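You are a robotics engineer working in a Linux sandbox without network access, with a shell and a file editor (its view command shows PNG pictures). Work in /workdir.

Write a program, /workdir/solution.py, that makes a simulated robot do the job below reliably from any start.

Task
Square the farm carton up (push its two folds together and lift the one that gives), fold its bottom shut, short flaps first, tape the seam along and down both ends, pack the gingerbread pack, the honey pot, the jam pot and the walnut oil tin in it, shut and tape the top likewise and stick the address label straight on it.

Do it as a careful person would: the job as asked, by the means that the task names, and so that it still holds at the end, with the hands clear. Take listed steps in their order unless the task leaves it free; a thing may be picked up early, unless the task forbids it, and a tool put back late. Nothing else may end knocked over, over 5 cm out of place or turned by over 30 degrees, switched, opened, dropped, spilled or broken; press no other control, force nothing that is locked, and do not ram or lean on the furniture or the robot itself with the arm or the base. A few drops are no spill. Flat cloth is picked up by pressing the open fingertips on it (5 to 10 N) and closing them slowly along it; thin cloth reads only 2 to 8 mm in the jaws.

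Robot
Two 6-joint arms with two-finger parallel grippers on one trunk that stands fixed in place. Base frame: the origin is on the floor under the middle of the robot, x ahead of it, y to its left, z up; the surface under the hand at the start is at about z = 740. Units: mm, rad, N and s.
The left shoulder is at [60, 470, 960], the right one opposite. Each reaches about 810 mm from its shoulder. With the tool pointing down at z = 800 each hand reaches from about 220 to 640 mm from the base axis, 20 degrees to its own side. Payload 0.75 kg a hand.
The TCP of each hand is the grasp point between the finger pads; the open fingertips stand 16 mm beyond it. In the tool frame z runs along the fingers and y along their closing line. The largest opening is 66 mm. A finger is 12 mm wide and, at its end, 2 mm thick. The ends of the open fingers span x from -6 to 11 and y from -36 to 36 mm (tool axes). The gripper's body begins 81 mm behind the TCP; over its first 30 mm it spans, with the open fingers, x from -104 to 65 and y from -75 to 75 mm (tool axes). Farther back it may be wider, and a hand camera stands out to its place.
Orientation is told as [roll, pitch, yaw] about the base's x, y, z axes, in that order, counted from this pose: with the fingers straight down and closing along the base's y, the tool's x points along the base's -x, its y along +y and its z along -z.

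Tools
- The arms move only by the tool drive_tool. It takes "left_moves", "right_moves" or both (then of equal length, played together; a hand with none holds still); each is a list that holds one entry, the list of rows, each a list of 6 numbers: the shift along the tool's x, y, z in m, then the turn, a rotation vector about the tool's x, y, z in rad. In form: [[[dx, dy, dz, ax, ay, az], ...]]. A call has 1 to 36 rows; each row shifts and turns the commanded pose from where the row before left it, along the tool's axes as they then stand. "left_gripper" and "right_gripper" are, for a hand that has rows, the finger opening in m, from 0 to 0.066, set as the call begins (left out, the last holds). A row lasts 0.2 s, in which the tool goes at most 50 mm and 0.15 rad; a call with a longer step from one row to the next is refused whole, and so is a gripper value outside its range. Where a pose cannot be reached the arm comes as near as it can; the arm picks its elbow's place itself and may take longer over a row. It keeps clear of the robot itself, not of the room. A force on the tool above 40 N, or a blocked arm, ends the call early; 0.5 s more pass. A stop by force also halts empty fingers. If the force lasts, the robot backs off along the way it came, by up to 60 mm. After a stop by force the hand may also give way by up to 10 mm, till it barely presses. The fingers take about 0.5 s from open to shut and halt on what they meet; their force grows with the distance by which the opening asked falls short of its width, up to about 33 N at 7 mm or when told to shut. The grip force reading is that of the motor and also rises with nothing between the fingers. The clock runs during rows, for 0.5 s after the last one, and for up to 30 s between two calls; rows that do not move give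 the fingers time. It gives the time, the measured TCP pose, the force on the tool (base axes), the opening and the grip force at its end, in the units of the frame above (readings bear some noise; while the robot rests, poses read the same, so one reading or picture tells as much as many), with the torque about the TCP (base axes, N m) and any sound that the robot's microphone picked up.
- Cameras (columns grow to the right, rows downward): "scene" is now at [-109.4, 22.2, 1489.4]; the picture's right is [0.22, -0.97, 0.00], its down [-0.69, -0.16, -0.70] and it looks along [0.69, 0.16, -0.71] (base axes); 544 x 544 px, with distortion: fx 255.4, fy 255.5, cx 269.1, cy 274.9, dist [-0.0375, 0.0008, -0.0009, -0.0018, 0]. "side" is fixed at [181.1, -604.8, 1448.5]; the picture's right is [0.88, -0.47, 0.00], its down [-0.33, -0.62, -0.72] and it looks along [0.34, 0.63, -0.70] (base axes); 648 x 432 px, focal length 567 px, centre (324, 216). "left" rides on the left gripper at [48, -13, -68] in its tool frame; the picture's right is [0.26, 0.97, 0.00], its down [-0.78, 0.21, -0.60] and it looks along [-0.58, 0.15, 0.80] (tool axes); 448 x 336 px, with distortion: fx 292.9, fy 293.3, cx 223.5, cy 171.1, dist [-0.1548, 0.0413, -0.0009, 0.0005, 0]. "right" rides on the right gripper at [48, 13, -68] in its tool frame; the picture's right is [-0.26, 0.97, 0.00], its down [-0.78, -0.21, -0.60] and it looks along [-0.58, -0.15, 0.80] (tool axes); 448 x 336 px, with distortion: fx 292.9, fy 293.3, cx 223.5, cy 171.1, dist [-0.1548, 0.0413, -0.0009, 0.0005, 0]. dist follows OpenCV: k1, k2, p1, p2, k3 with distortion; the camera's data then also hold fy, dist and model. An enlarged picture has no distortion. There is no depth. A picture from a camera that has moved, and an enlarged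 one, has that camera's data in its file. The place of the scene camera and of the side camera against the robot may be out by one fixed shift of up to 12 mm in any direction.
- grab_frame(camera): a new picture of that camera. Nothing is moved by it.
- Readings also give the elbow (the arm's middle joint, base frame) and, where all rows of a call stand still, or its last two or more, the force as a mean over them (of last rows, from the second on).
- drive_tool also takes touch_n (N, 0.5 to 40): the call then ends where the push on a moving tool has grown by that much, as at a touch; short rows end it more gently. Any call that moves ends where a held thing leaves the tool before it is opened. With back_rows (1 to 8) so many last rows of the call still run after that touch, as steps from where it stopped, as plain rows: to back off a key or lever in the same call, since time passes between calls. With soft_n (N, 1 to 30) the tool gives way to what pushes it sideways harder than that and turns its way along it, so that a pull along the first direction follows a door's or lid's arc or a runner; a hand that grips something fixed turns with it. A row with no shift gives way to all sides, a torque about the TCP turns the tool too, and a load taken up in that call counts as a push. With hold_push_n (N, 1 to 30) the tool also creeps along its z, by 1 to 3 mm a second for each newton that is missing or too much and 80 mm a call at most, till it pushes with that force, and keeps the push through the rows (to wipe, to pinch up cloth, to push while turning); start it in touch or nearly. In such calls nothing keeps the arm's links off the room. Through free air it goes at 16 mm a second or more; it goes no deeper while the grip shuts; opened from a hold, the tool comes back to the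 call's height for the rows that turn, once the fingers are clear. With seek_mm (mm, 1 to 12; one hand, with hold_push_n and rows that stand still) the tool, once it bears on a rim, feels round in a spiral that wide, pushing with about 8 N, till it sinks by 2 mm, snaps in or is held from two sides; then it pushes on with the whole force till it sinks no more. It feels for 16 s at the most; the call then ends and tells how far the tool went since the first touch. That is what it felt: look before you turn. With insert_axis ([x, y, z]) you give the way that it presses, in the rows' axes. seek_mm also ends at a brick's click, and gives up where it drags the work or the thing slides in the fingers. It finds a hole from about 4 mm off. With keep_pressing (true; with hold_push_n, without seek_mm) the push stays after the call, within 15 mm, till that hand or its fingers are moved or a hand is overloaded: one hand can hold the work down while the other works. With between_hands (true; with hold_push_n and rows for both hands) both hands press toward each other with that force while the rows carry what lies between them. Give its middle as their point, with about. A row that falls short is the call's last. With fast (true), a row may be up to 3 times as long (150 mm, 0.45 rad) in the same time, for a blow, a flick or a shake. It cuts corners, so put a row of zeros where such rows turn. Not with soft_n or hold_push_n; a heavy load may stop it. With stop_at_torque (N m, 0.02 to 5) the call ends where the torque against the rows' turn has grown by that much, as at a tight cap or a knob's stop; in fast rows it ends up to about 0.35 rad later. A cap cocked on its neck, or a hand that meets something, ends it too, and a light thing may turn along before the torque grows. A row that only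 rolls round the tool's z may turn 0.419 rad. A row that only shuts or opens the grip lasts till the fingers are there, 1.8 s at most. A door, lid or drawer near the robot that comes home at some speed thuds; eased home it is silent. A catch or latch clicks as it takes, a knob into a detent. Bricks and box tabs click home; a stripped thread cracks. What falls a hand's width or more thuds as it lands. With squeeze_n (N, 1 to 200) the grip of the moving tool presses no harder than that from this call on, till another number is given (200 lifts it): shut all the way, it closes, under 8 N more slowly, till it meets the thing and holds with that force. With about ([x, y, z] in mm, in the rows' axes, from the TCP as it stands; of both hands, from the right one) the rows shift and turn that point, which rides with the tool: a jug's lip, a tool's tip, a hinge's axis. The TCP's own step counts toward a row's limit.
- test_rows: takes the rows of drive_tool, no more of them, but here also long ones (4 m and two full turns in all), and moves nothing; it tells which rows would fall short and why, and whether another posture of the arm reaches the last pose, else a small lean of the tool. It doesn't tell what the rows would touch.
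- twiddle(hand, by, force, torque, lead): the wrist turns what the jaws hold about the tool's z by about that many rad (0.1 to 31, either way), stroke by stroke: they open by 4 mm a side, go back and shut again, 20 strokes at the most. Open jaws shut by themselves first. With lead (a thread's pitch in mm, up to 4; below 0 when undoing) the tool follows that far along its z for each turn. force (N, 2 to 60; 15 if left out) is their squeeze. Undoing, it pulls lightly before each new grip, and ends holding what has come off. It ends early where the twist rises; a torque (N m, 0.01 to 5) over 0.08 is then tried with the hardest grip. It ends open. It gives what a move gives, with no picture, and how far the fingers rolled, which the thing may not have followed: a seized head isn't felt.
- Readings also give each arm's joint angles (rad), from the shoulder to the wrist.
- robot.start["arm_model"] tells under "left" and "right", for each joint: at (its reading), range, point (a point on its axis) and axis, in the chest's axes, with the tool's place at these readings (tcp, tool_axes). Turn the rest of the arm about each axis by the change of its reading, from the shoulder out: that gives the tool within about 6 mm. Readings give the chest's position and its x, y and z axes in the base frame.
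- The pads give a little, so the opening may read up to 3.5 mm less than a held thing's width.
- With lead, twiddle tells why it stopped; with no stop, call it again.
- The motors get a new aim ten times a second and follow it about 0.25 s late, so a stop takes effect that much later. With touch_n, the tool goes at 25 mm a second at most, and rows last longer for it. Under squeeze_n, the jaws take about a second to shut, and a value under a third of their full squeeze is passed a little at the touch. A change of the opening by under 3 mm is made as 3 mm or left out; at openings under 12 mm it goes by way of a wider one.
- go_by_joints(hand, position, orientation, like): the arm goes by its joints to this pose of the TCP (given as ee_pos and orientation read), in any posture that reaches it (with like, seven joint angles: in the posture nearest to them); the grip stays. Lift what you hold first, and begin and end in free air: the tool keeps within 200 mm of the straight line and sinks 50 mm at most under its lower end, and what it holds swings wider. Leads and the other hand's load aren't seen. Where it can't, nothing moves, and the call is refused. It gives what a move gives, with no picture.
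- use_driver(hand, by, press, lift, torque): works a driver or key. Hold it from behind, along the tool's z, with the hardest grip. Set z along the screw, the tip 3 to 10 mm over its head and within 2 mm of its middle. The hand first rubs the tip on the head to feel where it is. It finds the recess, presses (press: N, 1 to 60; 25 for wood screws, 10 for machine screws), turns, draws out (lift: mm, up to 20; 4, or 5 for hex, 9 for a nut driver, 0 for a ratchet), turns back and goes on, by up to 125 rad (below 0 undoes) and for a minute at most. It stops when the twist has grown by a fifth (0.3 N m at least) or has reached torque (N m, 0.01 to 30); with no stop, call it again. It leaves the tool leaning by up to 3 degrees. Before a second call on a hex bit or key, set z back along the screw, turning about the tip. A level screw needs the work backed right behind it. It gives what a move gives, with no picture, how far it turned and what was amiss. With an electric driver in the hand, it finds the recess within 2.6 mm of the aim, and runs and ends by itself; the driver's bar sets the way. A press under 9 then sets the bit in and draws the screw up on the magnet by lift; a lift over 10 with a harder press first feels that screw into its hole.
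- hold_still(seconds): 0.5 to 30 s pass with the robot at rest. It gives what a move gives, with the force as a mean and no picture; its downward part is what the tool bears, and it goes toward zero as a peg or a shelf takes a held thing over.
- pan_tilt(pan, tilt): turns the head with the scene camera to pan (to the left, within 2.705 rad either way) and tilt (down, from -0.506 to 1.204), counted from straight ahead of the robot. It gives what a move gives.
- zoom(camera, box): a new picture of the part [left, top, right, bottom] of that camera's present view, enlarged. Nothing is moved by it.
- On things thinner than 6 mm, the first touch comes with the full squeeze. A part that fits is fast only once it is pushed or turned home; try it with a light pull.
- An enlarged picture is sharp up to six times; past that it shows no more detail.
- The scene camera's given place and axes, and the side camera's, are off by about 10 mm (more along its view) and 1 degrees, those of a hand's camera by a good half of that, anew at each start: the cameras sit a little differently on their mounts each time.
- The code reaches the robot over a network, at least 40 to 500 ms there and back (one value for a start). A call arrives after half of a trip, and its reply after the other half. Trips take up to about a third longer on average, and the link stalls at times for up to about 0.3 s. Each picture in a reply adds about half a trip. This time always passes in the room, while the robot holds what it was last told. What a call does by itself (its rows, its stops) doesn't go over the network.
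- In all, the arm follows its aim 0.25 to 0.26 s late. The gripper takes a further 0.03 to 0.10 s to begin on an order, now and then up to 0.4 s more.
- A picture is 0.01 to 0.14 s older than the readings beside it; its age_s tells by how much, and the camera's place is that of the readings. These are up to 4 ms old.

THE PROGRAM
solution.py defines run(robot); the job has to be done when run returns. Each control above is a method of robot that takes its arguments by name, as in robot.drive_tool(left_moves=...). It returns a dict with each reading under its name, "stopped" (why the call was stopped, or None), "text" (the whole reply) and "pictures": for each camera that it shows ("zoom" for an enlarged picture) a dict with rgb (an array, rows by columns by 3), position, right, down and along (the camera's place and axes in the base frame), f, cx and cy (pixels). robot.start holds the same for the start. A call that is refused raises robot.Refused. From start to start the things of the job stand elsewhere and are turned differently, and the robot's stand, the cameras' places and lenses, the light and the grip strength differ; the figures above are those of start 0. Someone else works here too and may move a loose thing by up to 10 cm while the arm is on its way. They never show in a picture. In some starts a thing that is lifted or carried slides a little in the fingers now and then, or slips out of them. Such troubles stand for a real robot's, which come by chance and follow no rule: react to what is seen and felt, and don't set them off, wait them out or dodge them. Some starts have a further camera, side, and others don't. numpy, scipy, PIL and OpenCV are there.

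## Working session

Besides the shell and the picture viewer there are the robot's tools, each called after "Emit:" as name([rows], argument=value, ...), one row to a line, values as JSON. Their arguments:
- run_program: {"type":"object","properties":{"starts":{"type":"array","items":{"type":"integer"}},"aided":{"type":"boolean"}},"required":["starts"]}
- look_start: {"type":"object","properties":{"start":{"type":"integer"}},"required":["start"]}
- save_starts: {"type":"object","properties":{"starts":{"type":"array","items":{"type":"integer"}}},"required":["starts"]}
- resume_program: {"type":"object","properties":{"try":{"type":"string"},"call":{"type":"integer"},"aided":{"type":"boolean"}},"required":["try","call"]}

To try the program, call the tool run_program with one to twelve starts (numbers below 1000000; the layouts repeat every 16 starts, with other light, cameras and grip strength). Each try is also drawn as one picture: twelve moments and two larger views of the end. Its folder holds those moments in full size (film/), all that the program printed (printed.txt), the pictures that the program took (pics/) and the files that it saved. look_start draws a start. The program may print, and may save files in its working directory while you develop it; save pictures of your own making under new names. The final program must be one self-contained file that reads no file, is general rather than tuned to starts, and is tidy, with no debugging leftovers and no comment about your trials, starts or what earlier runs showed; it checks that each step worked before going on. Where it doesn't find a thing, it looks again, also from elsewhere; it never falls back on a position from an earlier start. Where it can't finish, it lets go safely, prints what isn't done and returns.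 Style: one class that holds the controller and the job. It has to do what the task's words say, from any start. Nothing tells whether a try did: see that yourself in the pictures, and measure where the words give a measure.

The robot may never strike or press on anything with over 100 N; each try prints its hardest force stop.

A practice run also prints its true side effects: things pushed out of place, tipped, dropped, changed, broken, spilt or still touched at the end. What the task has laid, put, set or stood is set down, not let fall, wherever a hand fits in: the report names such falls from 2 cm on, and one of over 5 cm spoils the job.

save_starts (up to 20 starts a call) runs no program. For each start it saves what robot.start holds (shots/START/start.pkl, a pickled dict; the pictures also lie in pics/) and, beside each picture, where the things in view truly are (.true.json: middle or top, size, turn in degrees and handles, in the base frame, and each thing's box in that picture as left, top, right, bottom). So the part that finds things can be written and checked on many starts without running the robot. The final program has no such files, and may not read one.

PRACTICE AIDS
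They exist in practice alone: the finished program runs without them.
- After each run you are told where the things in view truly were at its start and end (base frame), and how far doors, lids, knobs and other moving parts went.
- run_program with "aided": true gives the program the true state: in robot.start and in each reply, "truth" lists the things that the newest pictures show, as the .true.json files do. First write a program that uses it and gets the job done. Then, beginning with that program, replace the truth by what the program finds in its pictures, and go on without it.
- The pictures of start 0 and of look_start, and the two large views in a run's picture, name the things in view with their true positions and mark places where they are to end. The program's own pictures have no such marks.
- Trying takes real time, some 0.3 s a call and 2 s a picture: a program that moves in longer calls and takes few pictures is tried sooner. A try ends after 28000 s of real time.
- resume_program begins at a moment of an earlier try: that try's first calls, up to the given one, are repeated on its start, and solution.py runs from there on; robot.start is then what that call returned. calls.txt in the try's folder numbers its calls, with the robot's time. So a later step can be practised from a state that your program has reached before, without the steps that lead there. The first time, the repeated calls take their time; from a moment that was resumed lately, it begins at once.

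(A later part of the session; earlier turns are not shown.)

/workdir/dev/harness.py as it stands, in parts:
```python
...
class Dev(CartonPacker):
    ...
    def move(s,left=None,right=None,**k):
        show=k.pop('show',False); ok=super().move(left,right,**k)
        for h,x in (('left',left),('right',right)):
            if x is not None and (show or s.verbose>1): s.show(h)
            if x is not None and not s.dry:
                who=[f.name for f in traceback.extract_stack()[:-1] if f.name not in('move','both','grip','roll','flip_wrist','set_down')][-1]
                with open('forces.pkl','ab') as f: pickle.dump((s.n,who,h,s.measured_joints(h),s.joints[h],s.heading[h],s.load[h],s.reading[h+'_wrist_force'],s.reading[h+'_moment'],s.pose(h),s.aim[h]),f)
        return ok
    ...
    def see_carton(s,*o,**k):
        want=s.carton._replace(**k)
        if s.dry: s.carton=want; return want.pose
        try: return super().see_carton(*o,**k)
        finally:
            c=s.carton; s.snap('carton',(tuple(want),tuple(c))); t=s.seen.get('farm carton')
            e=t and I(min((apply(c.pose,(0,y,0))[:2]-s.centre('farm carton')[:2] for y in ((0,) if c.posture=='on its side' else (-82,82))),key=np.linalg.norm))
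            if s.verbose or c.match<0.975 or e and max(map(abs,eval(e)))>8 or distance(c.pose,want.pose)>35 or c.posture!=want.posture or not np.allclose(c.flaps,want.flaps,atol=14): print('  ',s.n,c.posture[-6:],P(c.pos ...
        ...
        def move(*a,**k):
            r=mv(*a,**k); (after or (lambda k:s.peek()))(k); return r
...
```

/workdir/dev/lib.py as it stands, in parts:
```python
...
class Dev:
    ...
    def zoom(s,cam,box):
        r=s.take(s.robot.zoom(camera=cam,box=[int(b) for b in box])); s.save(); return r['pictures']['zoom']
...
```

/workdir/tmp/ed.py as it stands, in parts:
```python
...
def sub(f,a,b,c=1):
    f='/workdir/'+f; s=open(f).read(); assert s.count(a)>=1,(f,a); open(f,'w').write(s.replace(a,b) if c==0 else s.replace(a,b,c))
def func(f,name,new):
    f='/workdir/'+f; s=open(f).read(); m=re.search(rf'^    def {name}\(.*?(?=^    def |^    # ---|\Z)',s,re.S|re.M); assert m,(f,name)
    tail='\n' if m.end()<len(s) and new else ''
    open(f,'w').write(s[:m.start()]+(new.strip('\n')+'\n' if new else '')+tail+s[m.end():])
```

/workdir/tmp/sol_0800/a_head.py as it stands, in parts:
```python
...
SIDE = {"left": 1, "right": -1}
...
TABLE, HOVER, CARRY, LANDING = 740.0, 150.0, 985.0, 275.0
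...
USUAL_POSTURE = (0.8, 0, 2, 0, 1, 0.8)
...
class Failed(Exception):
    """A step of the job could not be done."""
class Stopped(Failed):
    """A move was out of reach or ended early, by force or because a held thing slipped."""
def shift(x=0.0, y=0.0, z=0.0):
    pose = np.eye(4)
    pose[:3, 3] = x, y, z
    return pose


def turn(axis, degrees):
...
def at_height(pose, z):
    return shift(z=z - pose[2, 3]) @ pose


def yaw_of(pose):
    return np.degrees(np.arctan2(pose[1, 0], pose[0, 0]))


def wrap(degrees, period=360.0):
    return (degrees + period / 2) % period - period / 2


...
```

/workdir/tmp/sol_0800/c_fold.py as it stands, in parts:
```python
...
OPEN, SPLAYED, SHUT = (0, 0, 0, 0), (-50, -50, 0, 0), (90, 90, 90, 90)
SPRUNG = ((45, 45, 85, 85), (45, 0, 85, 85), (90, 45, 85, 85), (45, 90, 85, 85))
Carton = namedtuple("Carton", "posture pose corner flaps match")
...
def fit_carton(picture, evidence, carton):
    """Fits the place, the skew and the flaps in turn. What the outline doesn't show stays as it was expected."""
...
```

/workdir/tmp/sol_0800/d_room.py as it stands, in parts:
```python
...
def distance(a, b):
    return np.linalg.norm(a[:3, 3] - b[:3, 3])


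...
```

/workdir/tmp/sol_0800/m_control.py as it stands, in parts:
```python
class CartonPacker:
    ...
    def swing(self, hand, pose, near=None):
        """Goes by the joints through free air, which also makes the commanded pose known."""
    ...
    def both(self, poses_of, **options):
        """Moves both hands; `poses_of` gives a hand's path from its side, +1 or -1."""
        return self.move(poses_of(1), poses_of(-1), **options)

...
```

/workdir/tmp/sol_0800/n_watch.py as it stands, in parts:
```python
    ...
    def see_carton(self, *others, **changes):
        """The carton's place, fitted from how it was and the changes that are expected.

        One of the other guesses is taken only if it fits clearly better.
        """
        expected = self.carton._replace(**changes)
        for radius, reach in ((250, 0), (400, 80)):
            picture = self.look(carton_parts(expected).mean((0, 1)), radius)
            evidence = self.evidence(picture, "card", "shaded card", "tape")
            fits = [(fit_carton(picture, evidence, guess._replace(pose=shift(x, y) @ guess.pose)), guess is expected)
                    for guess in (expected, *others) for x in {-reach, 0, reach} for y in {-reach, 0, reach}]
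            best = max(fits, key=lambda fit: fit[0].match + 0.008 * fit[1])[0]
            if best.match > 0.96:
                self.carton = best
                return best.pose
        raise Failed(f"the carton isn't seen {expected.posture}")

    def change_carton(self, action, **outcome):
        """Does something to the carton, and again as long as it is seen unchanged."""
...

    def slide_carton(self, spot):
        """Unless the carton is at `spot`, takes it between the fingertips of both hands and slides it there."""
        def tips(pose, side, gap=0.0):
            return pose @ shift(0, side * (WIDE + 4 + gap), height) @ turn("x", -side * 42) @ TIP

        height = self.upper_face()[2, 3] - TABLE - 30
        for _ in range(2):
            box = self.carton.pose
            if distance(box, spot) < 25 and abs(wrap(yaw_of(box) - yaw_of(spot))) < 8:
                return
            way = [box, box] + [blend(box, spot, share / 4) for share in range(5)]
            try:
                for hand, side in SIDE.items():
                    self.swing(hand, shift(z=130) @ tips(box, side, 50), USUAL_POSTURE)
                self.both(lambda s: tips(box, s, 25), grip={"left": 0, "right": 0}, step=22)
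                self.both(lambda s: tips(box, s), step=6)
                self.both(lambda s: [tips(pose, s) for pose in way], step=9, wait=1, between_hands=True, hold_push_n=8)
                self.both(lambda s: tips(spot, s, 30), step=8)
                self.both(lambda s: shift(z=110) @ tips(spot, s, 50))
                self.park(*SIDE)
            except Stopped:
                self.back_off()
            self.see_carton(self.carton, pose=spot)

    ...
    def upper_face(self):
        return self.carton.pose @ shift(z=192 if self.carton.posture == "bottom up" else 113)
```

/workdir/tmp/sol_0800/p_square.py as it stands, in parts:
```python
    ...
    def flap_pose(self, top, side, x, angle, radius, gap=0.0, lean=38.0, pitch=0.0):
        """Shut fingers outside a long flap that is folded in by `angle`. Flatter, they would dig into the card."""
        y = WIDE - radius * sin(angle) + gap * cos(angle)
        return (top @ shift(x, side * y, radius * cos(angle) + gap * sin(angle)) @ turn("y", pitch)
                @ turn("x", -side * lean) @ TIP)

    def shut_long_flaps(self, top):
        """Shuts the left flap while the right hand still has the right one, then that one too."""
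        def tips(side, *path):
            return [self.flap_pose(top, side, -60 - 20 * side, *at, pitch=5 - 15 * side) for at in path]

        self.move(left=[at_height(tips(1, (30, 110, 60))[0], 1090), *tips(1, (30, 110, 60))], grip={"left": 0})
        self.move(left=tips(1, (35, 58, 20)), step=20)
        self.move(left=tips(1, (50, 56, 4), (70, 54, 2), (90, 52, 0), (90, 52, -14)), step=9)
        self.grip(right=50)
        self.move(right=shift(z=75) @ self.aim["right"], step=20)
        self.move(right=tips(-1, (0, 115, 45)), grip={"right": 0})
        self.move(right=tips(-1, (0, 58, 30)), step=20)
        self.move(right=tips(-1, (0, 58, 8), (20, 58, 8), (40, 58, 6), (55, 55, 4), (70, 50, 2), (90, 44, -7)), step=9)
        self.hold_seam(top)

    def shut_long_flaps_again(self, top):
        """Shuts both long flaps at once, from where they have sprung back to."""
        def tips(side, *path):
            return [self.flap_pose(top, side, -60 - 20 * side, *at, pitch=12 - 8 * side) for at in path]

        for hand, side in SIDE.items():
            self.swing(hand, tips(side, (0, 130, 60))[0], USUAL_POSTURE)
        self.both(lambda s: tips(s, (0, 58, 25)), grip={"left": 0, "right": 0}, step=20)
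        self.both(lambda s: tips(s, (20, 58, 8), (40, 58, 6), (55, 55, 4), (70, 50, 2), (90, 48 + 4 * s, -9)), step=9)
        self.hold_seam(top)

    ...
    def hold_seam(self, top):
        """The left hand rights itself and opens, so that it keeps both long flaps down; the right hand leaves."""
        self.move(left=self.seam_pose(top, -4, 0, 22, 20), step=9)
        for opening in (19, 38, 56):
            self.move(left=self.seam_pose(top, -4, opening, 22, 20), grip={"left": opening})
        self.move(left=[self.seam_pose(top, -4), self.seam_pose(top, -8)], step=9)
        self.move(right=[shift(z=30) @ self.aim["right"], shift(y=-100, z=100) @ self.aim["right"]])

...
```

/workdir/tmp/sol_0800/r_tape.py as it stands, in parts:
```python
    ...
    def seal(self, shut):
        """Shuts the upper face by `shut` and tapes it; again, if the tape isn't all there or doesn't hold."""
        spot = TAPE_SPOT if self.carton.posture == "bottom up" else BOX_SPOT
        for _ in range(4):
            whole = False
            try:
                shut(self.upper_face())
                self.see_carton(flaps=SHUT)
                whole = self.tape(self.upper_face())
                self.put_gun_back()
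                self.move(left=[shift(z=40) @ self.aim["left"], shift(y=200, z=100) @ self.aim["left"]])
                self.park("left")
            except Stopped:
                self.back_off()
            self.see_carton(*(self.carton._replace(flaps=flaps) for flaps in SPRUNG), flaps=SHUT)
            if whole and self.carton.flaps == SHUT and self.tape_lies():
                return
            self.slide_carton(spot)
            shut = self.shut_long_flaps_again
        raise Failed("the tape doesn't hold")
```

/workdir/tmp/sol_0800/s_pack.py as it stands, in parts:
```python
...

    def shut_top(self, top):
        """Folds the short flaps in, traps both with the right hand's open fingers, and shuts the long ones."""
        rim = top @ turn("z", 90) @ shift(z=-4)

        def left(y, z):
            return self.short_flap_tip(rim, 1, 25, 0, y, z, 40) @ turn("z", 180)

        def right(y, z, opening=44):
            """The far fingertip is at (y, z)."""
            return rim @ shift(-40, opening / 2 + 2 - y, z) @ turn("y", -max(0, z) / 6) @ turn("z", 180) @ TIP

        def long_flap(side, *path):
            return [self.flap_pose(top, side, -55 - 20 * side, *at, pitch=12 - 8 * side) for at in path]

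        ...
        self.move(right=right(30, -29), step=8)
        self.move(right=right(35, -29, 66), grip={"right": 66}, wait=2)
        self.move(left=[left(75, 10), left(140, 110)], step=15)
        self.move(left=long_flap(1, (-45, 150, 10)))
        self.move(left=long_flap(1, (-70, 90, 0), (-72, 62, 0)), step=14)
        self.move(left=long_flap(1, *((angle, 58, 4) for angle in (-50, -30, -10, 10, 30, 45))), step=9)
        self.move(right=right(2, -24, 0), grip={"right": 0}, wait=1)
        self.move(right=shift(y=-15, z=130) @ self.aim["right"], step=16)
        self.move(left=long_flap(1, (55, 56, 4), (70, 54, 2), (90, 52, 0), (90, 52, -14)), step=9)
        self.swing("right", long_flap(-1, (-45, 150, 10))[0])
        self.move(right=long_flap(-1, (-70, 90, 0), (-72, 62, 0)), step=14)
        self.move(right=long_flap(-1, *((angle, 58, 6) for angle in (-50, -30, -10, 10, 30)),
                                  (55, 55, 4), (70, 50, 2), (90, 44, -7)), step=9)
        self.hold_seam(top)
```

View /workdir/tmp/m.png

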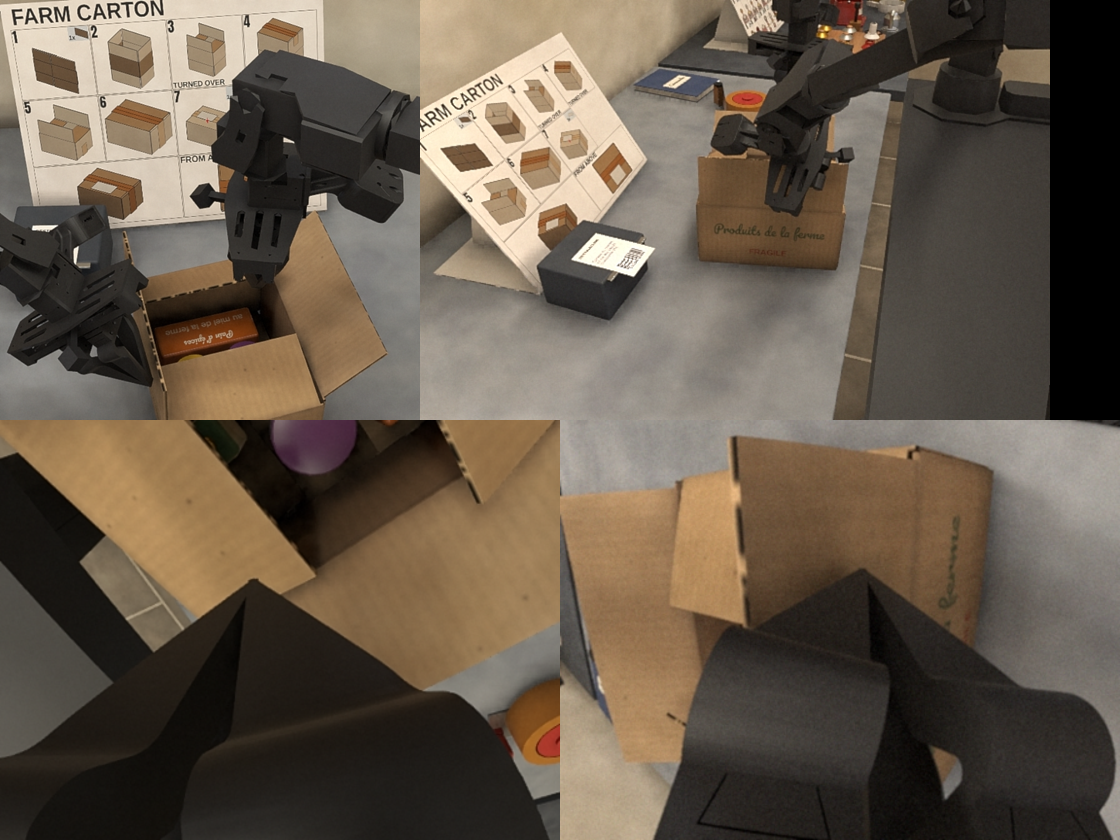

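```bash
cd /workdir && cat > solution.py <<'E'
def run(robot):
    s = robot.start
    for h in ("left", "right"):
        print(h, s[h + "_ee_pos"], s[h + "_wrist_force"], s[h + "_width"])
    r = robot.zoom(camera="scene", box=[200, 170, 400, 370])
    t = r.get("truth")
    if isinstance(t, dict):
        t = t.get("things") or [x for v in t.values() for x in (v["things"] if isinstance(v, dict) else v)]
    for x in t or ():
        if "carton" in x["name"]:
            print(x["name"], x.get("centre"), x.get("yaw"), x.get("now"))
E
```

```text
(no output)
```

Emit:
resume_program(try="147_start82", call=424, aided=true)

```text
start 82: the program ran to its end; ended at 736 s after 1 calls; force stops 0; side effects: fp carton right top is still touched; fp carton left top is still touched; picture: runs/151_start82/film.png
truly, at the start (base frame, mm): farm carton middle [449.0, 17.0, 742.0], turned -93.0 degrees; gingerbread pack middle [274.0, 56.0, 761.0], turned 98.0 degrees; farm carton inside top [400.0, 20.0, 823.0], turned -93.0 degrees; honey pot middle [323.0, -289.0, 769.0], turned -107.0 degrees; jam pot middle [443.0, -315.0, 769.0], turned -101.0 degrees; walnut oil tin middle [444.0, 340.0, 774.0], turned 4.0 degrees; address label middle [554.0, 194.0, 815.0], turned -92.0 degrees; farm carton back bottom flap middle [345.0, -137.0, 751.0], turned to 0.0 degrees (shut 90.0, open 0.0); farm carton back wall middle [441.0, -142.0, 751.0], turned to 178.0 degrees (shut 90.0, open 0.0); farm carton front bottom flap middle [353.0, 22.0, 742.0], turned to 0.0 degrees (shut 90.0, open 0.0); farm carton left bottom flap middle [358.0, 52.0, 748.0], turned to 0.0 degrees (shut 90.0, open 0.0); farm carton left wall middle [451.0, 48.0, 748.0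], turned to 2.0 degrees (shut 90.0, open 0.0); farm carton back top flap middle [537.0, -147.0, 751.0], turned to 0.0 degrees (shut 90.0, open 0.0); farm carton front top flap middle [545.0, 13.0, 742.0], turned to 0.0 degrees (shut 90.0, open 0.0); farm carton left top flap middle [543.0, 43.0, 748.0], turned to 0.0 degrees (shut 90.0, open 0.0); label feeder middle [587.0, 193.0, 777.0], turned -92.0 degrees
truly, at the end (base frame, mm): farm carton middle [345.0, -78.0, 797.0], turned 170.0 degrees; gingerbread pack middle [419.0, -6.0, 768.0], turned 80.0 degrees; farm carton inside top [359.0, 3.0, 748.0], turned 170.0 degrees; honey pot middle [361.0, 34.0, 772.0], turned -102.0 degrees; jam pot middle [353.0, -27.0, 772.0], turned -96.0 degrees; walnut oil tin middle [296.0, 15.0, 782.0], turned -8.0 degrees; address label middle [554.0, 194.0, 815.0], turned -92.0 degrees; farm carton right top flap middle [284.0, 17.0, 834.0], turned to 112.6 degrees (shut 90.0, open 0.0); farm carton left top flap middle [429.0, -11.0, 837.0], turned to 107.1 degrees (shut 90.0, open 0.0); farm carton front top flap middle [339.0, -108.0, 879.0], turned to -49.6 degrees (shut 90.0, open 0.0); farm carton front bottom flap middle [352.0, -37.0, 742.0], turned to 90.0 degrees (shut 90.0, open 0.0); farm carton right bottom flap middle [287.0, 17.0, 745.0], turned to 89.7 degrees (shut 90.0, open 0.0); farm carton left bottom flap middle [427.0, -10.0, 745.0], turned to 89.7 degrees (shut 90.0, open 0.0); farm carton back bottom flap middle [362.0, 44.0, 742.0], turned to 90.0 degrees (shut 90.0, open 0.0); farm carton right wall middle [247.0, 23.0, 797.0], turned to 88.4 degrees (shut 90.0, open 0.0); farm carton back wall middle [369.0, 84.0, 797.0], turned to 91.6 degrees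 (shut 90.0, open 0.0)
truly, parts that move: farm carton back bottom flap turns from 90 (shut) to 0 (open) degrees: 0 at the start, 0 to 90 on the way, 90 at the end; farm carton back wall turns from 90 (shut) to 0 (open) degrees: 178 at the start, 91.6 to 178 on the way, 91.6 at the end; farm carton front bottom flap turns from 90 (shut) to 0 (open) degrees: 0 at the start, 0 to 90 on the way, 90 at the end; farm carton left bottom flap turns from 90 (shut) to 0 (open) degrees: 0 at the start, 0 to 89.7 on the way, 89.7 at the end; farm carton left wall turns from 90 (shut) to 0 (open) degrees: 2 at the start, 2 to 88.4 on the way, 88.4 at the end; farm carton back top flap turns from 90 (shut) to 0 (open) degrees: 0 at the start, -50 to 0 on the way, -49.9 at the end; farm carton front top flap turns from 90 (shut) to 0 (open) degrees: 0 at the start, -49.6 to 0 on the way, -49.6 at the end; farm carton left top flap turns from 90 (shut) to 0 (open) degrees: 0 at the start, 0 to 112.9 on the way, 107.1 at the end
left [209.8, 56.5, 970.7] [0.2, -0.6, -5.8] 0.0
right [345.3, -31.8, 837.2] [8.7, 12.7, -3.9] 63.7
farm carton [345.0, -78.0, 797.0] 170.0 None
farm carton right top flap [284.0, 17.0, 834.0] None 112.6
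farm carton left top flap [429.0, -11.0, 837.0] None 107.1
farm carton front top flap [339.0, -108.0, 879.0] None -49.6
farm carton front bottom flap [352.0, -37.0, 742.0] None 90.0
farm carton left bottom flap [427.0, -10.0, 745.0] None 89.7
farm carton back bottom flap [362.0, 44.0, 742.0] None 90.0
farm carton right wall [247.0, 23.0, 797.0] None 88.4
farm carton back wall [369.0, 84.0, 797.0] None 91.6
farm carton left wall [467.0, -16.0, 797.0] None 88.4
farm carton back top flap [375.0, 115.0, 879.0] None -49.9
```

```bash
cd /workdir && cut -c1-170 runs/149_start82/printed.txt | head -50; grep -n "BOX_SPOT =\|BOX_SPOT," sol/a_head.py; ls runs/147_start82/pics | tail -12
```

```text
(354,4,-10) (np.int64(-50), np.int64(-50), np.int64(0), np.int64(0))
#443 l p(210,57,927) e(0,1,-2) r(0,0,0) F(-1,-2,3) w0.0
#443 r p(452,-57,934) e(-2,0,1) r(0,0,0) F(-12,-10,-3) w43.9
      bt=-50 bw=92 ft=-50 lb=90 lt=0 lw=88 rb=90 rt=0 rw=88 ('(342,-75,797)', 169.0)
#445 l p(285,41,849) e(2,-1,3) r(0,-1,0) F(3,-2,6) w0.0
#445 r p(375,-40,843) e(3,0,5) r(0,-1,0) F(2,2,6) w44.2
      bt=-50 bw=92 fb=90 ft=-50 lb=90 lt=113 lw=88 rt=108 rw=88 ('(340,-76,797)', 169.0)
#447 r p(352,-35,839) e(0,2,3) r(0,0,1) F(8,11,-1) w43.9
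      bt=-50 bw=92 fb=90 ft=-50 lb=90 lt=104 lw=88 rt=108 rw=88 ('(340,-76,797)', 169.0)
#449 r p(346,-32,839) e(0,3,3) r(0,0,0) F(7,13,0) w65.8
      bb=90 bt=-50 bw=92 fb=90 ft=-50 lb=90 lt=103 rt=113 rw=88 ('(347,-77,797)', 170.0)
#451 l p(208,54,971) e(-2,-1,0) r(0,0,0) F(1,0,-5) w0.0
      bb=90 bw=92 fb=90 ft=-50 lb=90 lt=102 lw=88 rt=112 rw=88 ('(347,-77,797)', 170.0)
#453 l p(316,219,962) e(-1,2,-2) r(0,0,0) F(0,-1,2) w0.0
      bb=90 bw=92 fb=90 ft=-50 lb=90 lt=101 lw=88 rt=111 rw=88 ('(347,-77,797)', 170.0)
#455 l p(308,161,886) e(1,-3,1) r(0,0,0) F(-1,3,4) w0.0
      bb=90 bt=-50 bw=92 fb=90 ft=-50 lb=90 lt=101 rt=111 rw=88 ('(347,-77,797)', 170.0)
#457 l p(291,69,910) e(1,1,0) r(0,0,0) F(-3,11,2) w0.0
      bb=90 bt=42 bw=92 fb=90 ft=-50 lb=90 lt=100 rt=111 rw=88 ('(347,-77,797)', 170.0)
#459 r p(345,-35,842) e(-1,0,1) r(0,0,0) F(2,4,-4) w0.0
      bb=90 bt=41 bw=92 fb=90 ft=-50 lb=90 lt=85 rt=88 rw=88 ('(348,-78,797)', 171.0)
#461 r p(350,-53,971) e(3,-3,0) r(0,0,0) F(2,2,-4) w0.0
      bb=90 bt=41 bw=92 fb=90 ft=-50 lt=84 lw=88 rt=88 rw=88 ('(348,-80,797)', 171.0)
#463 l p(286,49,868) e(-1,-6,16) r(-2,-1,0) F(-1,7,21) w0.0
      bb=90 bt=90 bw=92 fb=90 ft=-50 lb=90 lt=90 rt=90 rw=88 ('(348,-80,797)', 171.0)
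#466 r p(297,-137,884) e(0,0,0) r(0,0,0) F(-5,-6,2) w0.0
      bb=90 bt=90 bw=92 fb=90 ft=-45 lb=90 lt=90 rt=90 rw=88 ('(348,-80,797)', 171.0)
#468 r p(316,-30,867) e(1,5,10) r(1,-1,0) F(2,2,10) w0.0
      bb=90 bt=90 bw=92 fb=90 ft=90 lb=90 lt=90 rt=90 rw=88 ('(348,-80,797)', 171.0)
#470 l p(278,49,872) e(2,-3,9) r(-1,0,0) F(6,-7,0) w0.0
      bb=90 bt=90 bw=92 fb=90 ft=90 lb=90 lt=90 rt=90 rw=88 ('(348,-80,797)', 171.0)
#472 l p(276,43,876) e(3,-1,9) r(-1,-1,0) F(-4,14,12) w19.5
      bb=90 bt=90 bw=92 fb=90 ft=90 lb=90 lt=90 rt=90 rw=88 ('(348,-80,797)', 171.0)
#474 l p(273,34,879) e(3,-2,10) r(-1,-1,0) F(-5,15,13) w38.7
      bb=90 bt=90 bw=92 fb=90 ft=90 lb=90 lt=90 rt=90 rw=88 ('(348,-80,797)', 171.0)
#476 l p(271,26,883) e(3,-2,10) r(0,-1,0) F(-4,13,12) w56.4
      bb=90 bt=90 bw=92 fb=90 ft=90 lb=90 lt=90 rt=90 rw=88 ('(348,-80,797)', 171.0)
#478 l p(270,17,873) e(2,-3,14) r(-1,-1,-1) F(-5,15,17) w57.2
      bb=90 bt=90 bw=92 fb=90 ft=90 lb=90 lt=90 rt=90 rw=88 ('(348,-80,797)', 171.0)
#480 r p(316,-136,955) e(0,0,-2) r(0,0,0) F(7,6,-2) w0.0
      bb=90 bt=90 bw=92 fb=90 ft=90 lb=90 lt=90 rt=90 rw=88 ('(349,-81,797)', 172.0)
118:TURN_SPOT, BOX_SPOT = place(410, -30), place(348, 6, TABLE, -10)
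449_zoom.json
449_zoom.png
450_zoom.json
450_zoom.png
454_zoom.json
454_zoom.png
466_zoom.json
466_zoom.png
491_zoom.json
491_zoom.png
492_zoom.json
492_zoom.png
```

Emit:
resume_program(try="147_start82", call=427, aided=true)

```text
start 82: the program ran to its end; ended at 747 s after 1 calls; force stops 0; side effects: fp carton back top is still touched; fp carton right top is still touched; fp carton left top is still touched; picture: runs/152_start82/film.png
truly, at the start (base frame, mm): farm carton middle [449.0, 17.0, 742.0], turned -93.0 degrees; gingerbread pack middle [274.0, 56.0, 761.0], turned 98.0 degrees; farm carton inside top [400.0, 20.0, 823.0], turned -93.0 degrees; honey pot middle [323.0, -289.0, 769.0], turned -107.0 degrees; jam pot middle [443.0, -315.0, 769.0], turned -101.0 degrees; walnut oil tin middle [444.0, 340.0, 774.0], turned 4.0 degrees; address label middle [554.0, 194.0, 815.0], turned -92.0 degrees; farm carton back bottom flap middle [345.0, -137.0, 751.0], turned to 0.0 degrees (shut 90.0, open 0.0); farm carton back wall middle [441.0, -142.0, 751.0], turned to 178.0 degrees (shut 90.0, open 0.0); farm carton front bottom flap middle [353.0, 22.0, 742.0], turned to 0.0 degrees (shut 90.0, open 0.0); farm carton left bottom flap middle [358.0, 52.0, 748.0], turned to 0.0 degrees (shut 90.0, open 0.0); farm carton left wall middle [451.0, 48.0, 748.0], turned to 2.0 degrees (shut 90.0, open 0.0); farm carton back top flap middle [537.0, -147.0, 751.0], turned to 0.0 degrees (shut 90.0, open 0.0); farm carton front top flap middle [545.0, 13.0, 742.0], turned to 0.0 degrees (shut 90.0, open 0.0); farm carton left top flap middle [543.0, 43.0, 748.0], turned to 0.0 degrees (shut 90.0, open 0.0); label feeder middle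 [587.0, 193.0, 777.0], turned -92.0 degrees
truly, at the end (base frame, mm): farm carton middle [345.0, -78.0, 797.0], turned 170.0 degrees; gingerbread pack middle [419.0, -6.0, 768.0], turned 81.0 degrees; farm carton inside top [359.0, 2.0, 748.0], turned 170.0 degrees; honey pot middle [361.0, 34.0, 773.0], turned -102.0 degrees; jam pot middle [353.0, -28.0, 772.0], turned -96.0 degrees; walnut oil tin middle [296.0, 14.0, 782.0], turned -8.0 degrees; address label middle [554.0, 194.0, 815.0], turned -92.0 degrees; farm carton back top flap middle [364.0, 57.0, 884.0], turned to 41.5 degrees (shut 90.0, open 0.0); farm carton right top flap middle [284.0, 16.0, 834.0], turned to 111.5 degrees (shut 90.0, open 0.0); farm carton left top flap middle [428.0, -11.0, 838.0], turned to 105.9 degrees (shut 90.0, open 0.0); farm carton front top flap middle [339.0, -109.0, 879.0], turned to -49.6 degrees (shut 90.0, open 0.0); farm carton front bottom flap middle [352.0, -38.0, 742.0], turned to 90.0 degrees (shut 90.0, open 0.0); farm carton right bottom flap middle [287.0, 16.0, 745.0], turned to 89.7 degrees (shut 90.0, open 0.0); farm carton left bottom flap middle [427.0, -11.0, 745.0], turned to 89.7 degrees (shut 90.0, open 0.0); farm carton right wall middle [247.0, 22.0, 797.0], turned to 88.4 degrees (shut 90.0, open 0.0); farm carton back bottom flap middle [362.0, 44.0, 742.0], turned to 89.9 degrees (shut 90.0, open 0.0)
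truly, parts that move: farm carton back bottom flap turns from 90 (shut) to 0 (open) degrees: 0 at the start, 0 to 90 on the way, 89.9 at the end; farm carton back wall turns from 90 (shut) to 0 (open) degrees: 178 at the start, 91.6 to 178 on the way, 91.6 at the end; farm carton front bottom flap turns from 90 (shut) to 0 (open) degrees: 0 at the start, 0 to 90 on the way, 90 at the end; farm carton left bottom flap turns from 90 (shut) to 0 (open) degrees: 0 at the start, 0 to 89.7 on the way, 89.7 at the end; farm carton left wall turns from 90 (shut) to 0 (open) degrees: 2 at the start, 2 to 2 on the way, 2 at the end; farm carton back top flap turns from 90 (shut) to 0 (open) degrees: 0 at the start, -49.9 to 41.5 on the way, 41.5 at the end; farm carton front top flap turns from 90 (shut) to 0 (open) degrees: 0 at the start, -49.6 to 0 on the way, -49.6 at the end; farm carton left top flap turns from 90 (shut) to 0 (open) degrees: 0 at the start, 0 to 107.1 on the way, 105.9 at the end
left [293.0, 72.7, 907.4] [-5.3, 9.7, 1.8] 0.0
right [345.2, -32.5, 838.8] [4.0, 4.8, -4.5] 62.7
farm carton [345.0, -78.0, 797.0] 170.0 None
farm carton inside None 170.0 None
farm carton back top flap [364.0, 57.0, 884.0] None 41.5
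farm carton right top flap [284.0, 16.0, 834.0] None 111.5
farm carton left top flap [428.0, -11.0, 838.0] None 105.9
farm carton front top flap [339.0, -109.0, 879.0] None -49.6
farm carton front bottom flap [352.0, -38.0, 742.0] None 90.0
farm carton right bottom flap [287.0, 16.0, 745.0] None 89.7
farm carton left bottom flap [427.0, -11.0, 745.0] None 89.7
farm carton right wall [247.0, 22.0, 797.0] None 88.4
farm carton back bottom flap [362.0, 44.0, 742.0] None 89.9
```

Emit:
resume_program(try="147_start82", call=428, aided=true)

```text
start 82: the program ran to its end; ended at 749 s after 1 calls; force stops 0; side effects: fp carton back top is still touched; fp carton right top is still touched; picture: runs/153_start82/film.png
truly, at the start (base frame, mm): farm carton middle [449.0, 17.0, 742.0], turned -93.0 degrees; gingerbread pack middle [274.0, 56.0, 761.0], turned 98.0 degrees; farm carton inside top [400.0, 20.0, 823.0], turned -93.0 degrees; honey pot middle [323.0, -289.0, 769.0], turned -107.0 degrees; jam pot middle [443.0, -315.0, 769.0], turned -101.0 degrees; walnut oil tin middle [444.0, 340.0, 774.0], turned 4.0 degrees; address label middle [554.0, 194.0, 815.0], turned -92.0 degrees; farm carton back bottom flap middle [345.0, -137.0, 751.0], turned to 0.0 degrees (shut 90.0, open 0.0); farm carton back wall middle [441.0, -142.0, 751.0], turned to 178.0 degrees (shut 90.0, open 0.0); farm carton front bottom flap middle [353.0, 22.0, 742.0], turned to 0.0 degrees (shut 90.0, open 0.0); farm carton left bottom flap middle [358.0, 52.0, 748.0], turned to 0.0 degrees (shut 90.0, open 0.0); farm carton left wall middle [451.0, 48.0, 748.0], turned to 2.0 degrees (shut 90.0, open 0.0); farm carton back top flap middle [537.0,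 -147.0, 751.0], turned to 0.0 degrees (shut 90.0, open 0.0); farm carton front top flap middle [545.0, 13.0, 742.0], turned to 0.0 degrees (shut 90.0, open 0.0); farm carton left top flap middle [543.0, 43.0, 748.0], turned to 0.0 degrees (shut 90.0, open 0.0); label feeder middle [587.0, 193.0, 777.0], turned -92.0 degrees
truly, at the end (base frame, mm): farm carton middle [380.0, -77.0, 797.0], turned -178.0 degrees; gingerbread pack middle [438.0, 9.0, 768.0], turned 93.0 degrees; honey pot middle [373.0, 36.0, 772.0], turned -89.0 degrees; jam pot middle [378.0, -26.0, 772.0], turned -83.0 degrees; walnut oil tin middle [314.0, 3.0, 782.0], turned 4.0 degrees; address label middle [554.0, 194.0, 815.0], turned -92.0 degrees; farm carton right top flap middle [302.0, 4.0, 838.0], turned to 106.1 degrees (shut 90.0, open 0.0); farm carton back top flap middle [370.0, 65.0, 887.0], turned to 32.7 degrees (shut 90.0, open 0.0); farm carton front top flap middle [381.0, -108.0, 879.0], turned to -49.5 degrees (shut 90.0, open 0.0); farm carton right wall middle [263.0, 1.0, 797.0], turned to 88.3 degrees (shut 90.0, open 0.0); farm carton front bottom flap middle [378.0, -36.0, 742.0], turned to 90.0 degrees (shut 90.0, open 0.0); farm carton left top flap middle [446.0, 7.0, 854.0], turned to 82.8 degrees (shut 90.0, open 0.0); farm carton right bottom flap middle [303.0, 4.0, 745.0], turned to 89.7 degrees (shut 90.0, open 0.0); farm carton back wall middle [370.0, 87.0, 797.0], turned to 91.7 degrees (shut 90.0, open 0.0); farm carton back bottom flap middle [371.0, 46.0, 742.0], turned to 90.0 degrees (shut 90.0, open 0.0); farm carton left bottom flap middle [446.0, 7.0, 745.0], turned to 89.7 degrees (shut 90.0, open 0.0)
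truly, parts that move: farm carton back bottom flap turns from 90 (shut) to 0 (open) degrees: 0 at the start, 0 to 90 on the way, 90 at the end; farm carton back wall turns from 90 (shut) to 0 (open) degrees: 178 at the start, 91.6 to 178 on the way, 91.7 at the end; farm carton front bottom flap turns from 90 (shut) to 0 (open) degrees: 0 at the start, 0 to 90 on the way, 90 at the end; farm carton left bottom flap turns from 90 (shut) to 0 (open) degrees: 0 at the start, 0 to 89.7 on the way, 89.7 at the end; farm carton left wall turns from 90 (shut) to 0 (open) degrees: 2 at the start, 2 to 2 on the way, 2 at the end; farm carton back top flap turns from 90 (shut) to 0 (open) degrees: 0 at the start, -49.9 to 41.4 on the way, 32.7 at the end; farm carton front top flap turns from 90 (shut) to 0 (open) degrees: 0 at the start, -49.6 to 0 on the way, -49.5 at the end; farm carton left top flap turns from 90 (shut) to 0 (open) degrees: 0 at the start, 0 to 107.1 on the way, 82.8 at the end
left [292.9, 69.2, 909.4] [-4.4, 5.7, 2.0] 0.0
right [341.0, -32.1, 845.6] [0.2, 2.2, 0.1] 0.0
farm carton [380.0, -77.0, 797.0] -178.0 None
farm carton inside None -178.0 None
farm carton right top flap [302.0, 4.0, 838.0] None 106.1
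farm carton back top flap [370.0, 65.0, 887.0] None 32.7
farm carton front top flap [381.0, -108.0, 879.0] None -49.5
farm carton right wall [263.0, 1.0, 797.0] None 88.3
farm carton front bottom flap [378.0, -36.0, 742.0] None 90.0
farm carton left top flap [446.0, 7.0, 854.0] None 82.8
farm carton right bottom flap [303.0, 4.0, 745.0] None 89.7
farm carton back wall [370.0, 87.0, 797.0] None 91.7
farm carton back bottom flap [371.0, 46.0, 742.0] None 90.0
```

```bash
cd /workdir && dev/final; sed -n 1,60p sol/a_head.py; cat dev/b dev/final
```

```text
1960 solution.py
"""Squares up the farm carton, shuts and tapes it, packs it and sticks the label on.

Poses are 4 x 4 matrices in the base frame; lengths are in mm, angles in degrees, joints in rad.
"""
import itertools
from collections import namedtuple
from contextlib import suppress

import cv2
import numpy as np
from scipy.optimize import least_squares, minimize
from scipy.spatial.transform import Rotation

SIDE = {"left": 1, "right": -1}
OTHER = {"left": "right", "right": "left"}
TABLE, HOVER, CARRY, LANDING = 740.0, 150.0, 985.0, 275.0

# The arm.
UPPER_ARM, FOREARM, HAND, ELBOW_BEND = 305.9, 300.0, 199.8, 0.196
JOINT_LOW = np.array([-3.054, -1.815, 0.035, -3.054, -1.833, -3.054])
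JOINT_HIGH = np.array([3.054, 1.222, 3.107, 3.054, 2.199, 3.054])
JOINT_FRICTION = np.array([5.0, 10.5, 9.0, 6.0, 6.5, 5.0]) / 1000       # rad
FRICTION_BY_TORQUE = np.array([0, 1.2, 0, 0, 0, 0]) / 1000              # rad per N m
SAG_BY_OWN_WEIGHT = np.array([0, 3.2, 1.7, 0, 0, 0]) / 1000             # rad per N m
SAG_BY_LOAD = np.array([0, 5.0, 1.5, 23.0, 9.0, 60.0]) / 1000           # rad per N m

# How far the readings may be off: for each arm its six joints (degrees), its foot's place (mm) and tilt,
# then the scene camera's place and aim. The waist is off together with the forearm's roll.
ERROR_SPREAD = np.diag([0.25, 0.4, 0.4, 4, 1.2, 2.5, 3.5, 3.5, 1, 0.35, 0.35] * 2 + [10, 10, 15, 0.8, 0.8, 0.8])
ERROR_SPREAD[[0, 11], [3, 14]] = -1.28
ARM_ERRORS, CAMERA_ERRORS = {"left": slice(0, 11), "right": slice(11, 22)}, slice(22, 28)

# Poses (x, y, z, lean, pitch, yaw) in which a hand shows its fingertips to the scene camera.
SHOWING = ((250, 150, 870, 30, 20, 0), (430, -60, 870, 60, 0, -50), (250, 150, 870, 60, -20, -50),
           (250, 150, 1100, 60, -20, -50), (250, -60, 870, 60, -20, -50), (250, 40, 1100, 30, 0, -50),
           (250, 260, 870, 0, 20, -50), (430, 260, 1100, 60, 20, -50), (250, -60, 1100, 30, 45, 0),
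           (340, 260, 870, -30, 45, -50))
USUAL_POSTURE = (0.8, 0, 2, 0, 1, 0.8)

# The carton: half length and half width between the creases, wall height, flap length, height of its floor.
LONG, WIDE, WALL, FLAP, FLOOR = 110.0, 80.0, 111.0, 80.0, 8.0

# The lying tape gun: its grasp and its nose from the roller, and its weight (kg) with its place in the tool frame.
GUN_GRASP, GUN_NOSE, GUN_LOAD, GUN_TILT = (-180, 33, -8), (12, 0, -29), (0.45, (-40, 10, 30)), 10


class Failed(Exception):
    """A step of the job could not be done."""


class Stopped(Failed):
    """A move was out of reach or ended early, by force or because a held thing slipped."""


def shift(x=0.0, y=0.0, z=0.0):
    pose = np.eye(4)
    pose[:3, 3] = x, y, z
    return pose


#!/bin/bash
# build solution.py = sol parts + harness + experiment from stdin (or -r: the last one), then dry-run
if [ "$2" != "-r" ]; then cat > /workdir/tmp/exp.py; fi
cat /workdir/sol/[a-y]_*.py /workdir/dev/harness.py /workdir/tmp/exp.py > /workdir/solution.py; python3 /workdir/dev/dry2.py $1
#!/bin/bash
cat /workdir/sol/[a-z]_*.py > /workdir/solution.py; cd /workdir; python3 -c "import solution" && wc -l solution.py
```

```bash
cd /workdir && python - <<'E'
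exec(open('tmp/ed.py').read())
sub('c_fold','''SPRUNG = ((45, 45, 85, 85), (45, 0, 85, 85), (90, 45, 85, 85), (45, 90, 85, 85))''',
'''SPRUNG = [*((45, right, 85, 85) for right in (90, 45, 0, -20, -50)), (90, 45, 85, 85),
          *((left, -50, 60, 60) for left in (0, -20, -50)), SPLAYED]''')
sub('n_watch','''        for radius, reach in ((250, 0), (400, 80)):''','''        for radius, reach, twists in ((250, 0, [0]), (400, 80, [0]), (400, 0, [-45, -25, 25, 45])):''')
sub('n_watch','''            fits = [(fit_carton(picture, evidence, guess._replace(pose=shift(x, y) @ guess.pose)), guess is expected)
                    for guess in (expected, *others) for x in {-reach, 0, reach} for y in {-reach, 0, reach}]
''','''            fits = [(fit_carton(picture, evidence, guess._replace(pose=shift(x, y) @ guess.pose @ turn("z", twist))),
                     guess is expected) for guess in (expected, *others) for twist in twists
                    for x in {-reach, 0, reach} for y in {-reach, 0, reach}]
''')
sub('n_watch','''raise Failed(f"the carton isn't seen {expected.posture}")''','''raise Stopped(f"the carton isn't seen {expected.posture}")''')
sub('a_head','"""A move was out of reach or ended early, by force or because a held thing slipped."""','"""A move was out of reach, ended early or didn\'t have its effect. It may be tried again."""')
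sub('n_watch','''    def slide_carton(self, spot):''','''    def stands_at(self, spot, slack=1.0):
        box = self.carton.pose
        return distance(box, spot) < 25 * slack and abs(wrap(yaw_of(box) - yaw_of(spot))) < 8 * slack

    def slide_carton(self, spot):''')
sub('n_watch','''            box = self.carton.pose
            if distance(box, spot) < 25 and abs(wrap(yaw_of(box) - yaw_of(spot))) < 8:
                return
''','''            if self.stands_at(spot):
                return
            box, clear = self.carton.pose, 25 if min(self.carton.flaps) > -15 else 75
''')
sub('n_watch','''tips(box, side, 50), USUAL''','''tips(box, side, clear + 25), USUAL''')
sub('n_watch','''tips(box, s, 25), grip''','''tips(box, s, clear), grip''')
sub('s_pack','''    def shut_top(self, top):
        """Folds the short flaps in, traps both with the right hand's open fingers, and shuts the long ones."""
        rim =''','''    def shut_top(self):
        """Folds the short flaps in, traps both with the right hand's open fingers, and shuts the long ones."""
        if max(self.carton.flaps[:2]) > -35:
            self.change_carton(self.splay_long_flaps, flaps=(-50, -50, *self.carton.flaps[2:]))
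        top = self.upper_face()
        rim =''')
sub('s_pack','''        self.move(left=long_flap(1, (55, 56, 4), (70, 54, 2), (90, 52, 0), (90, 52, -14)), step=9)
        self.swing("right", long_flap(-1, (-45, 150, 10))[0])
''','''        self.swing("right", long_flap(-1, (-45, 150, 10))[0])
        self.see_carton(self.carton._replace(flaps=(0, -50, 60, 60)), flaps=(42, -50, 85, 85))
        if self.carton.flaps[0] < 28 or not self.stands_at(at_height(top, TABLE)):
            raise Stopped("the carton has been dragged along")
        self.move(left=long_flap(1, (55, 56, 4), (70, 54, 2), (90, 52, 0), (90, 52, -14)), step=9)
''')
sub('p_square','''    def shut_long_flaps(self, top):
        """Shuts the left flap while the right hand still has the right one, then that one too."""
        def tips(side, *path):
            return [self.flap_pose(top, side, -60 - 20 * side, *at, pitch=5 - 15 * side) for at in path]

''','''    def shut_long_flaps(self):
        """Shuts the left flap while the right hand still has the right one, then that one too."""
        def tips(side, *path):
            return [self.flap_pose(top, side, -60 - 20 * side, *at, pitch=5 - 15 * side) for at in path]

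        top = self.upper_face()
''')
func('p_square','shut_long_flaps_again','''    def shut_long_flaps_again(self):
        """Shuts both long flaps at once, from where they have sprung back to."""
        def tips(side, *path):
            return [self.flap_pose(top, side, -60 - 20 * side, *at, pitch=12 - 8 * side) for at in path]

        top, start = self.upper_face(), {1: min(0, self.carton.flaps[0]), -1: min(0, self.carton.flaps[1])}
        for hand, side in SIDE.items():
            self.swing(hand, tips(side, (start[side] - 5, 145, 10))[0], USUAL_POSTURE)
        self.both(lambda s: tips(s, (start[s] - 22, 90), (start[s] - 22, 62)), grip={"left": 0, "right": 0}, step=16)
        self.both(lambda s: tips(s, *((angle, 58, 6) for angle in np.linspace(start[s], 40, 5)),
                                 (55, 55, 4), (70, 50, 2), (90, 48 + 4 * s, -9)), step=9)
        self.hold_seam(top)
''')
sub('r_tape','''                shut(self.upper_face())
                self.see_carton(flaps=SHUT)
''','''                shut()
                self.see_carton(flaps=SHUT)
                if not self.stands_at(spot, 2):
                    raise Stopped("the carton has been pushed away")
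''')
sub('r_tape','''            shut = self.shut_long_flaps_again
''','''            loose = self.carton.posture == "upright" and self.carton.flaps[0] < 25
            shut = self.shut_top if loose else self.shut_long_flaps_again
''')
E
dev/final; awk 'length>120' solution.py; grep -n "LABEL_END\|\"label\"" sol/a_head.py sol/c_find.py sol/d_room.py | cut -c1-220
```

```text
1960 solution.py
sol/a_head.py:114:LABEL_END = shift(-39, 0, 75)               # where the label is pinched, from the table under its middle
sol/c_find.py:26:    "label": ("white", shape(rectangle(-50, 50, -32, 32, 75)), 180),
sol/c_find.py:32:MARKS = {"label": (("dark",), shape(block(-26, 92, -60, 60, 0, 75))),
sol/d_room.py:8:    "label": [(-26, 92, -60, 60, -20, 75), (-50, 50, -32, 32, 70, 76)],
  File "<stdin>", line 2, in <module>
  File "<string>", line 3, in sub
FileNotFoundError: [Errno 2] No such file or directory: '/workdir/c_fold'
```

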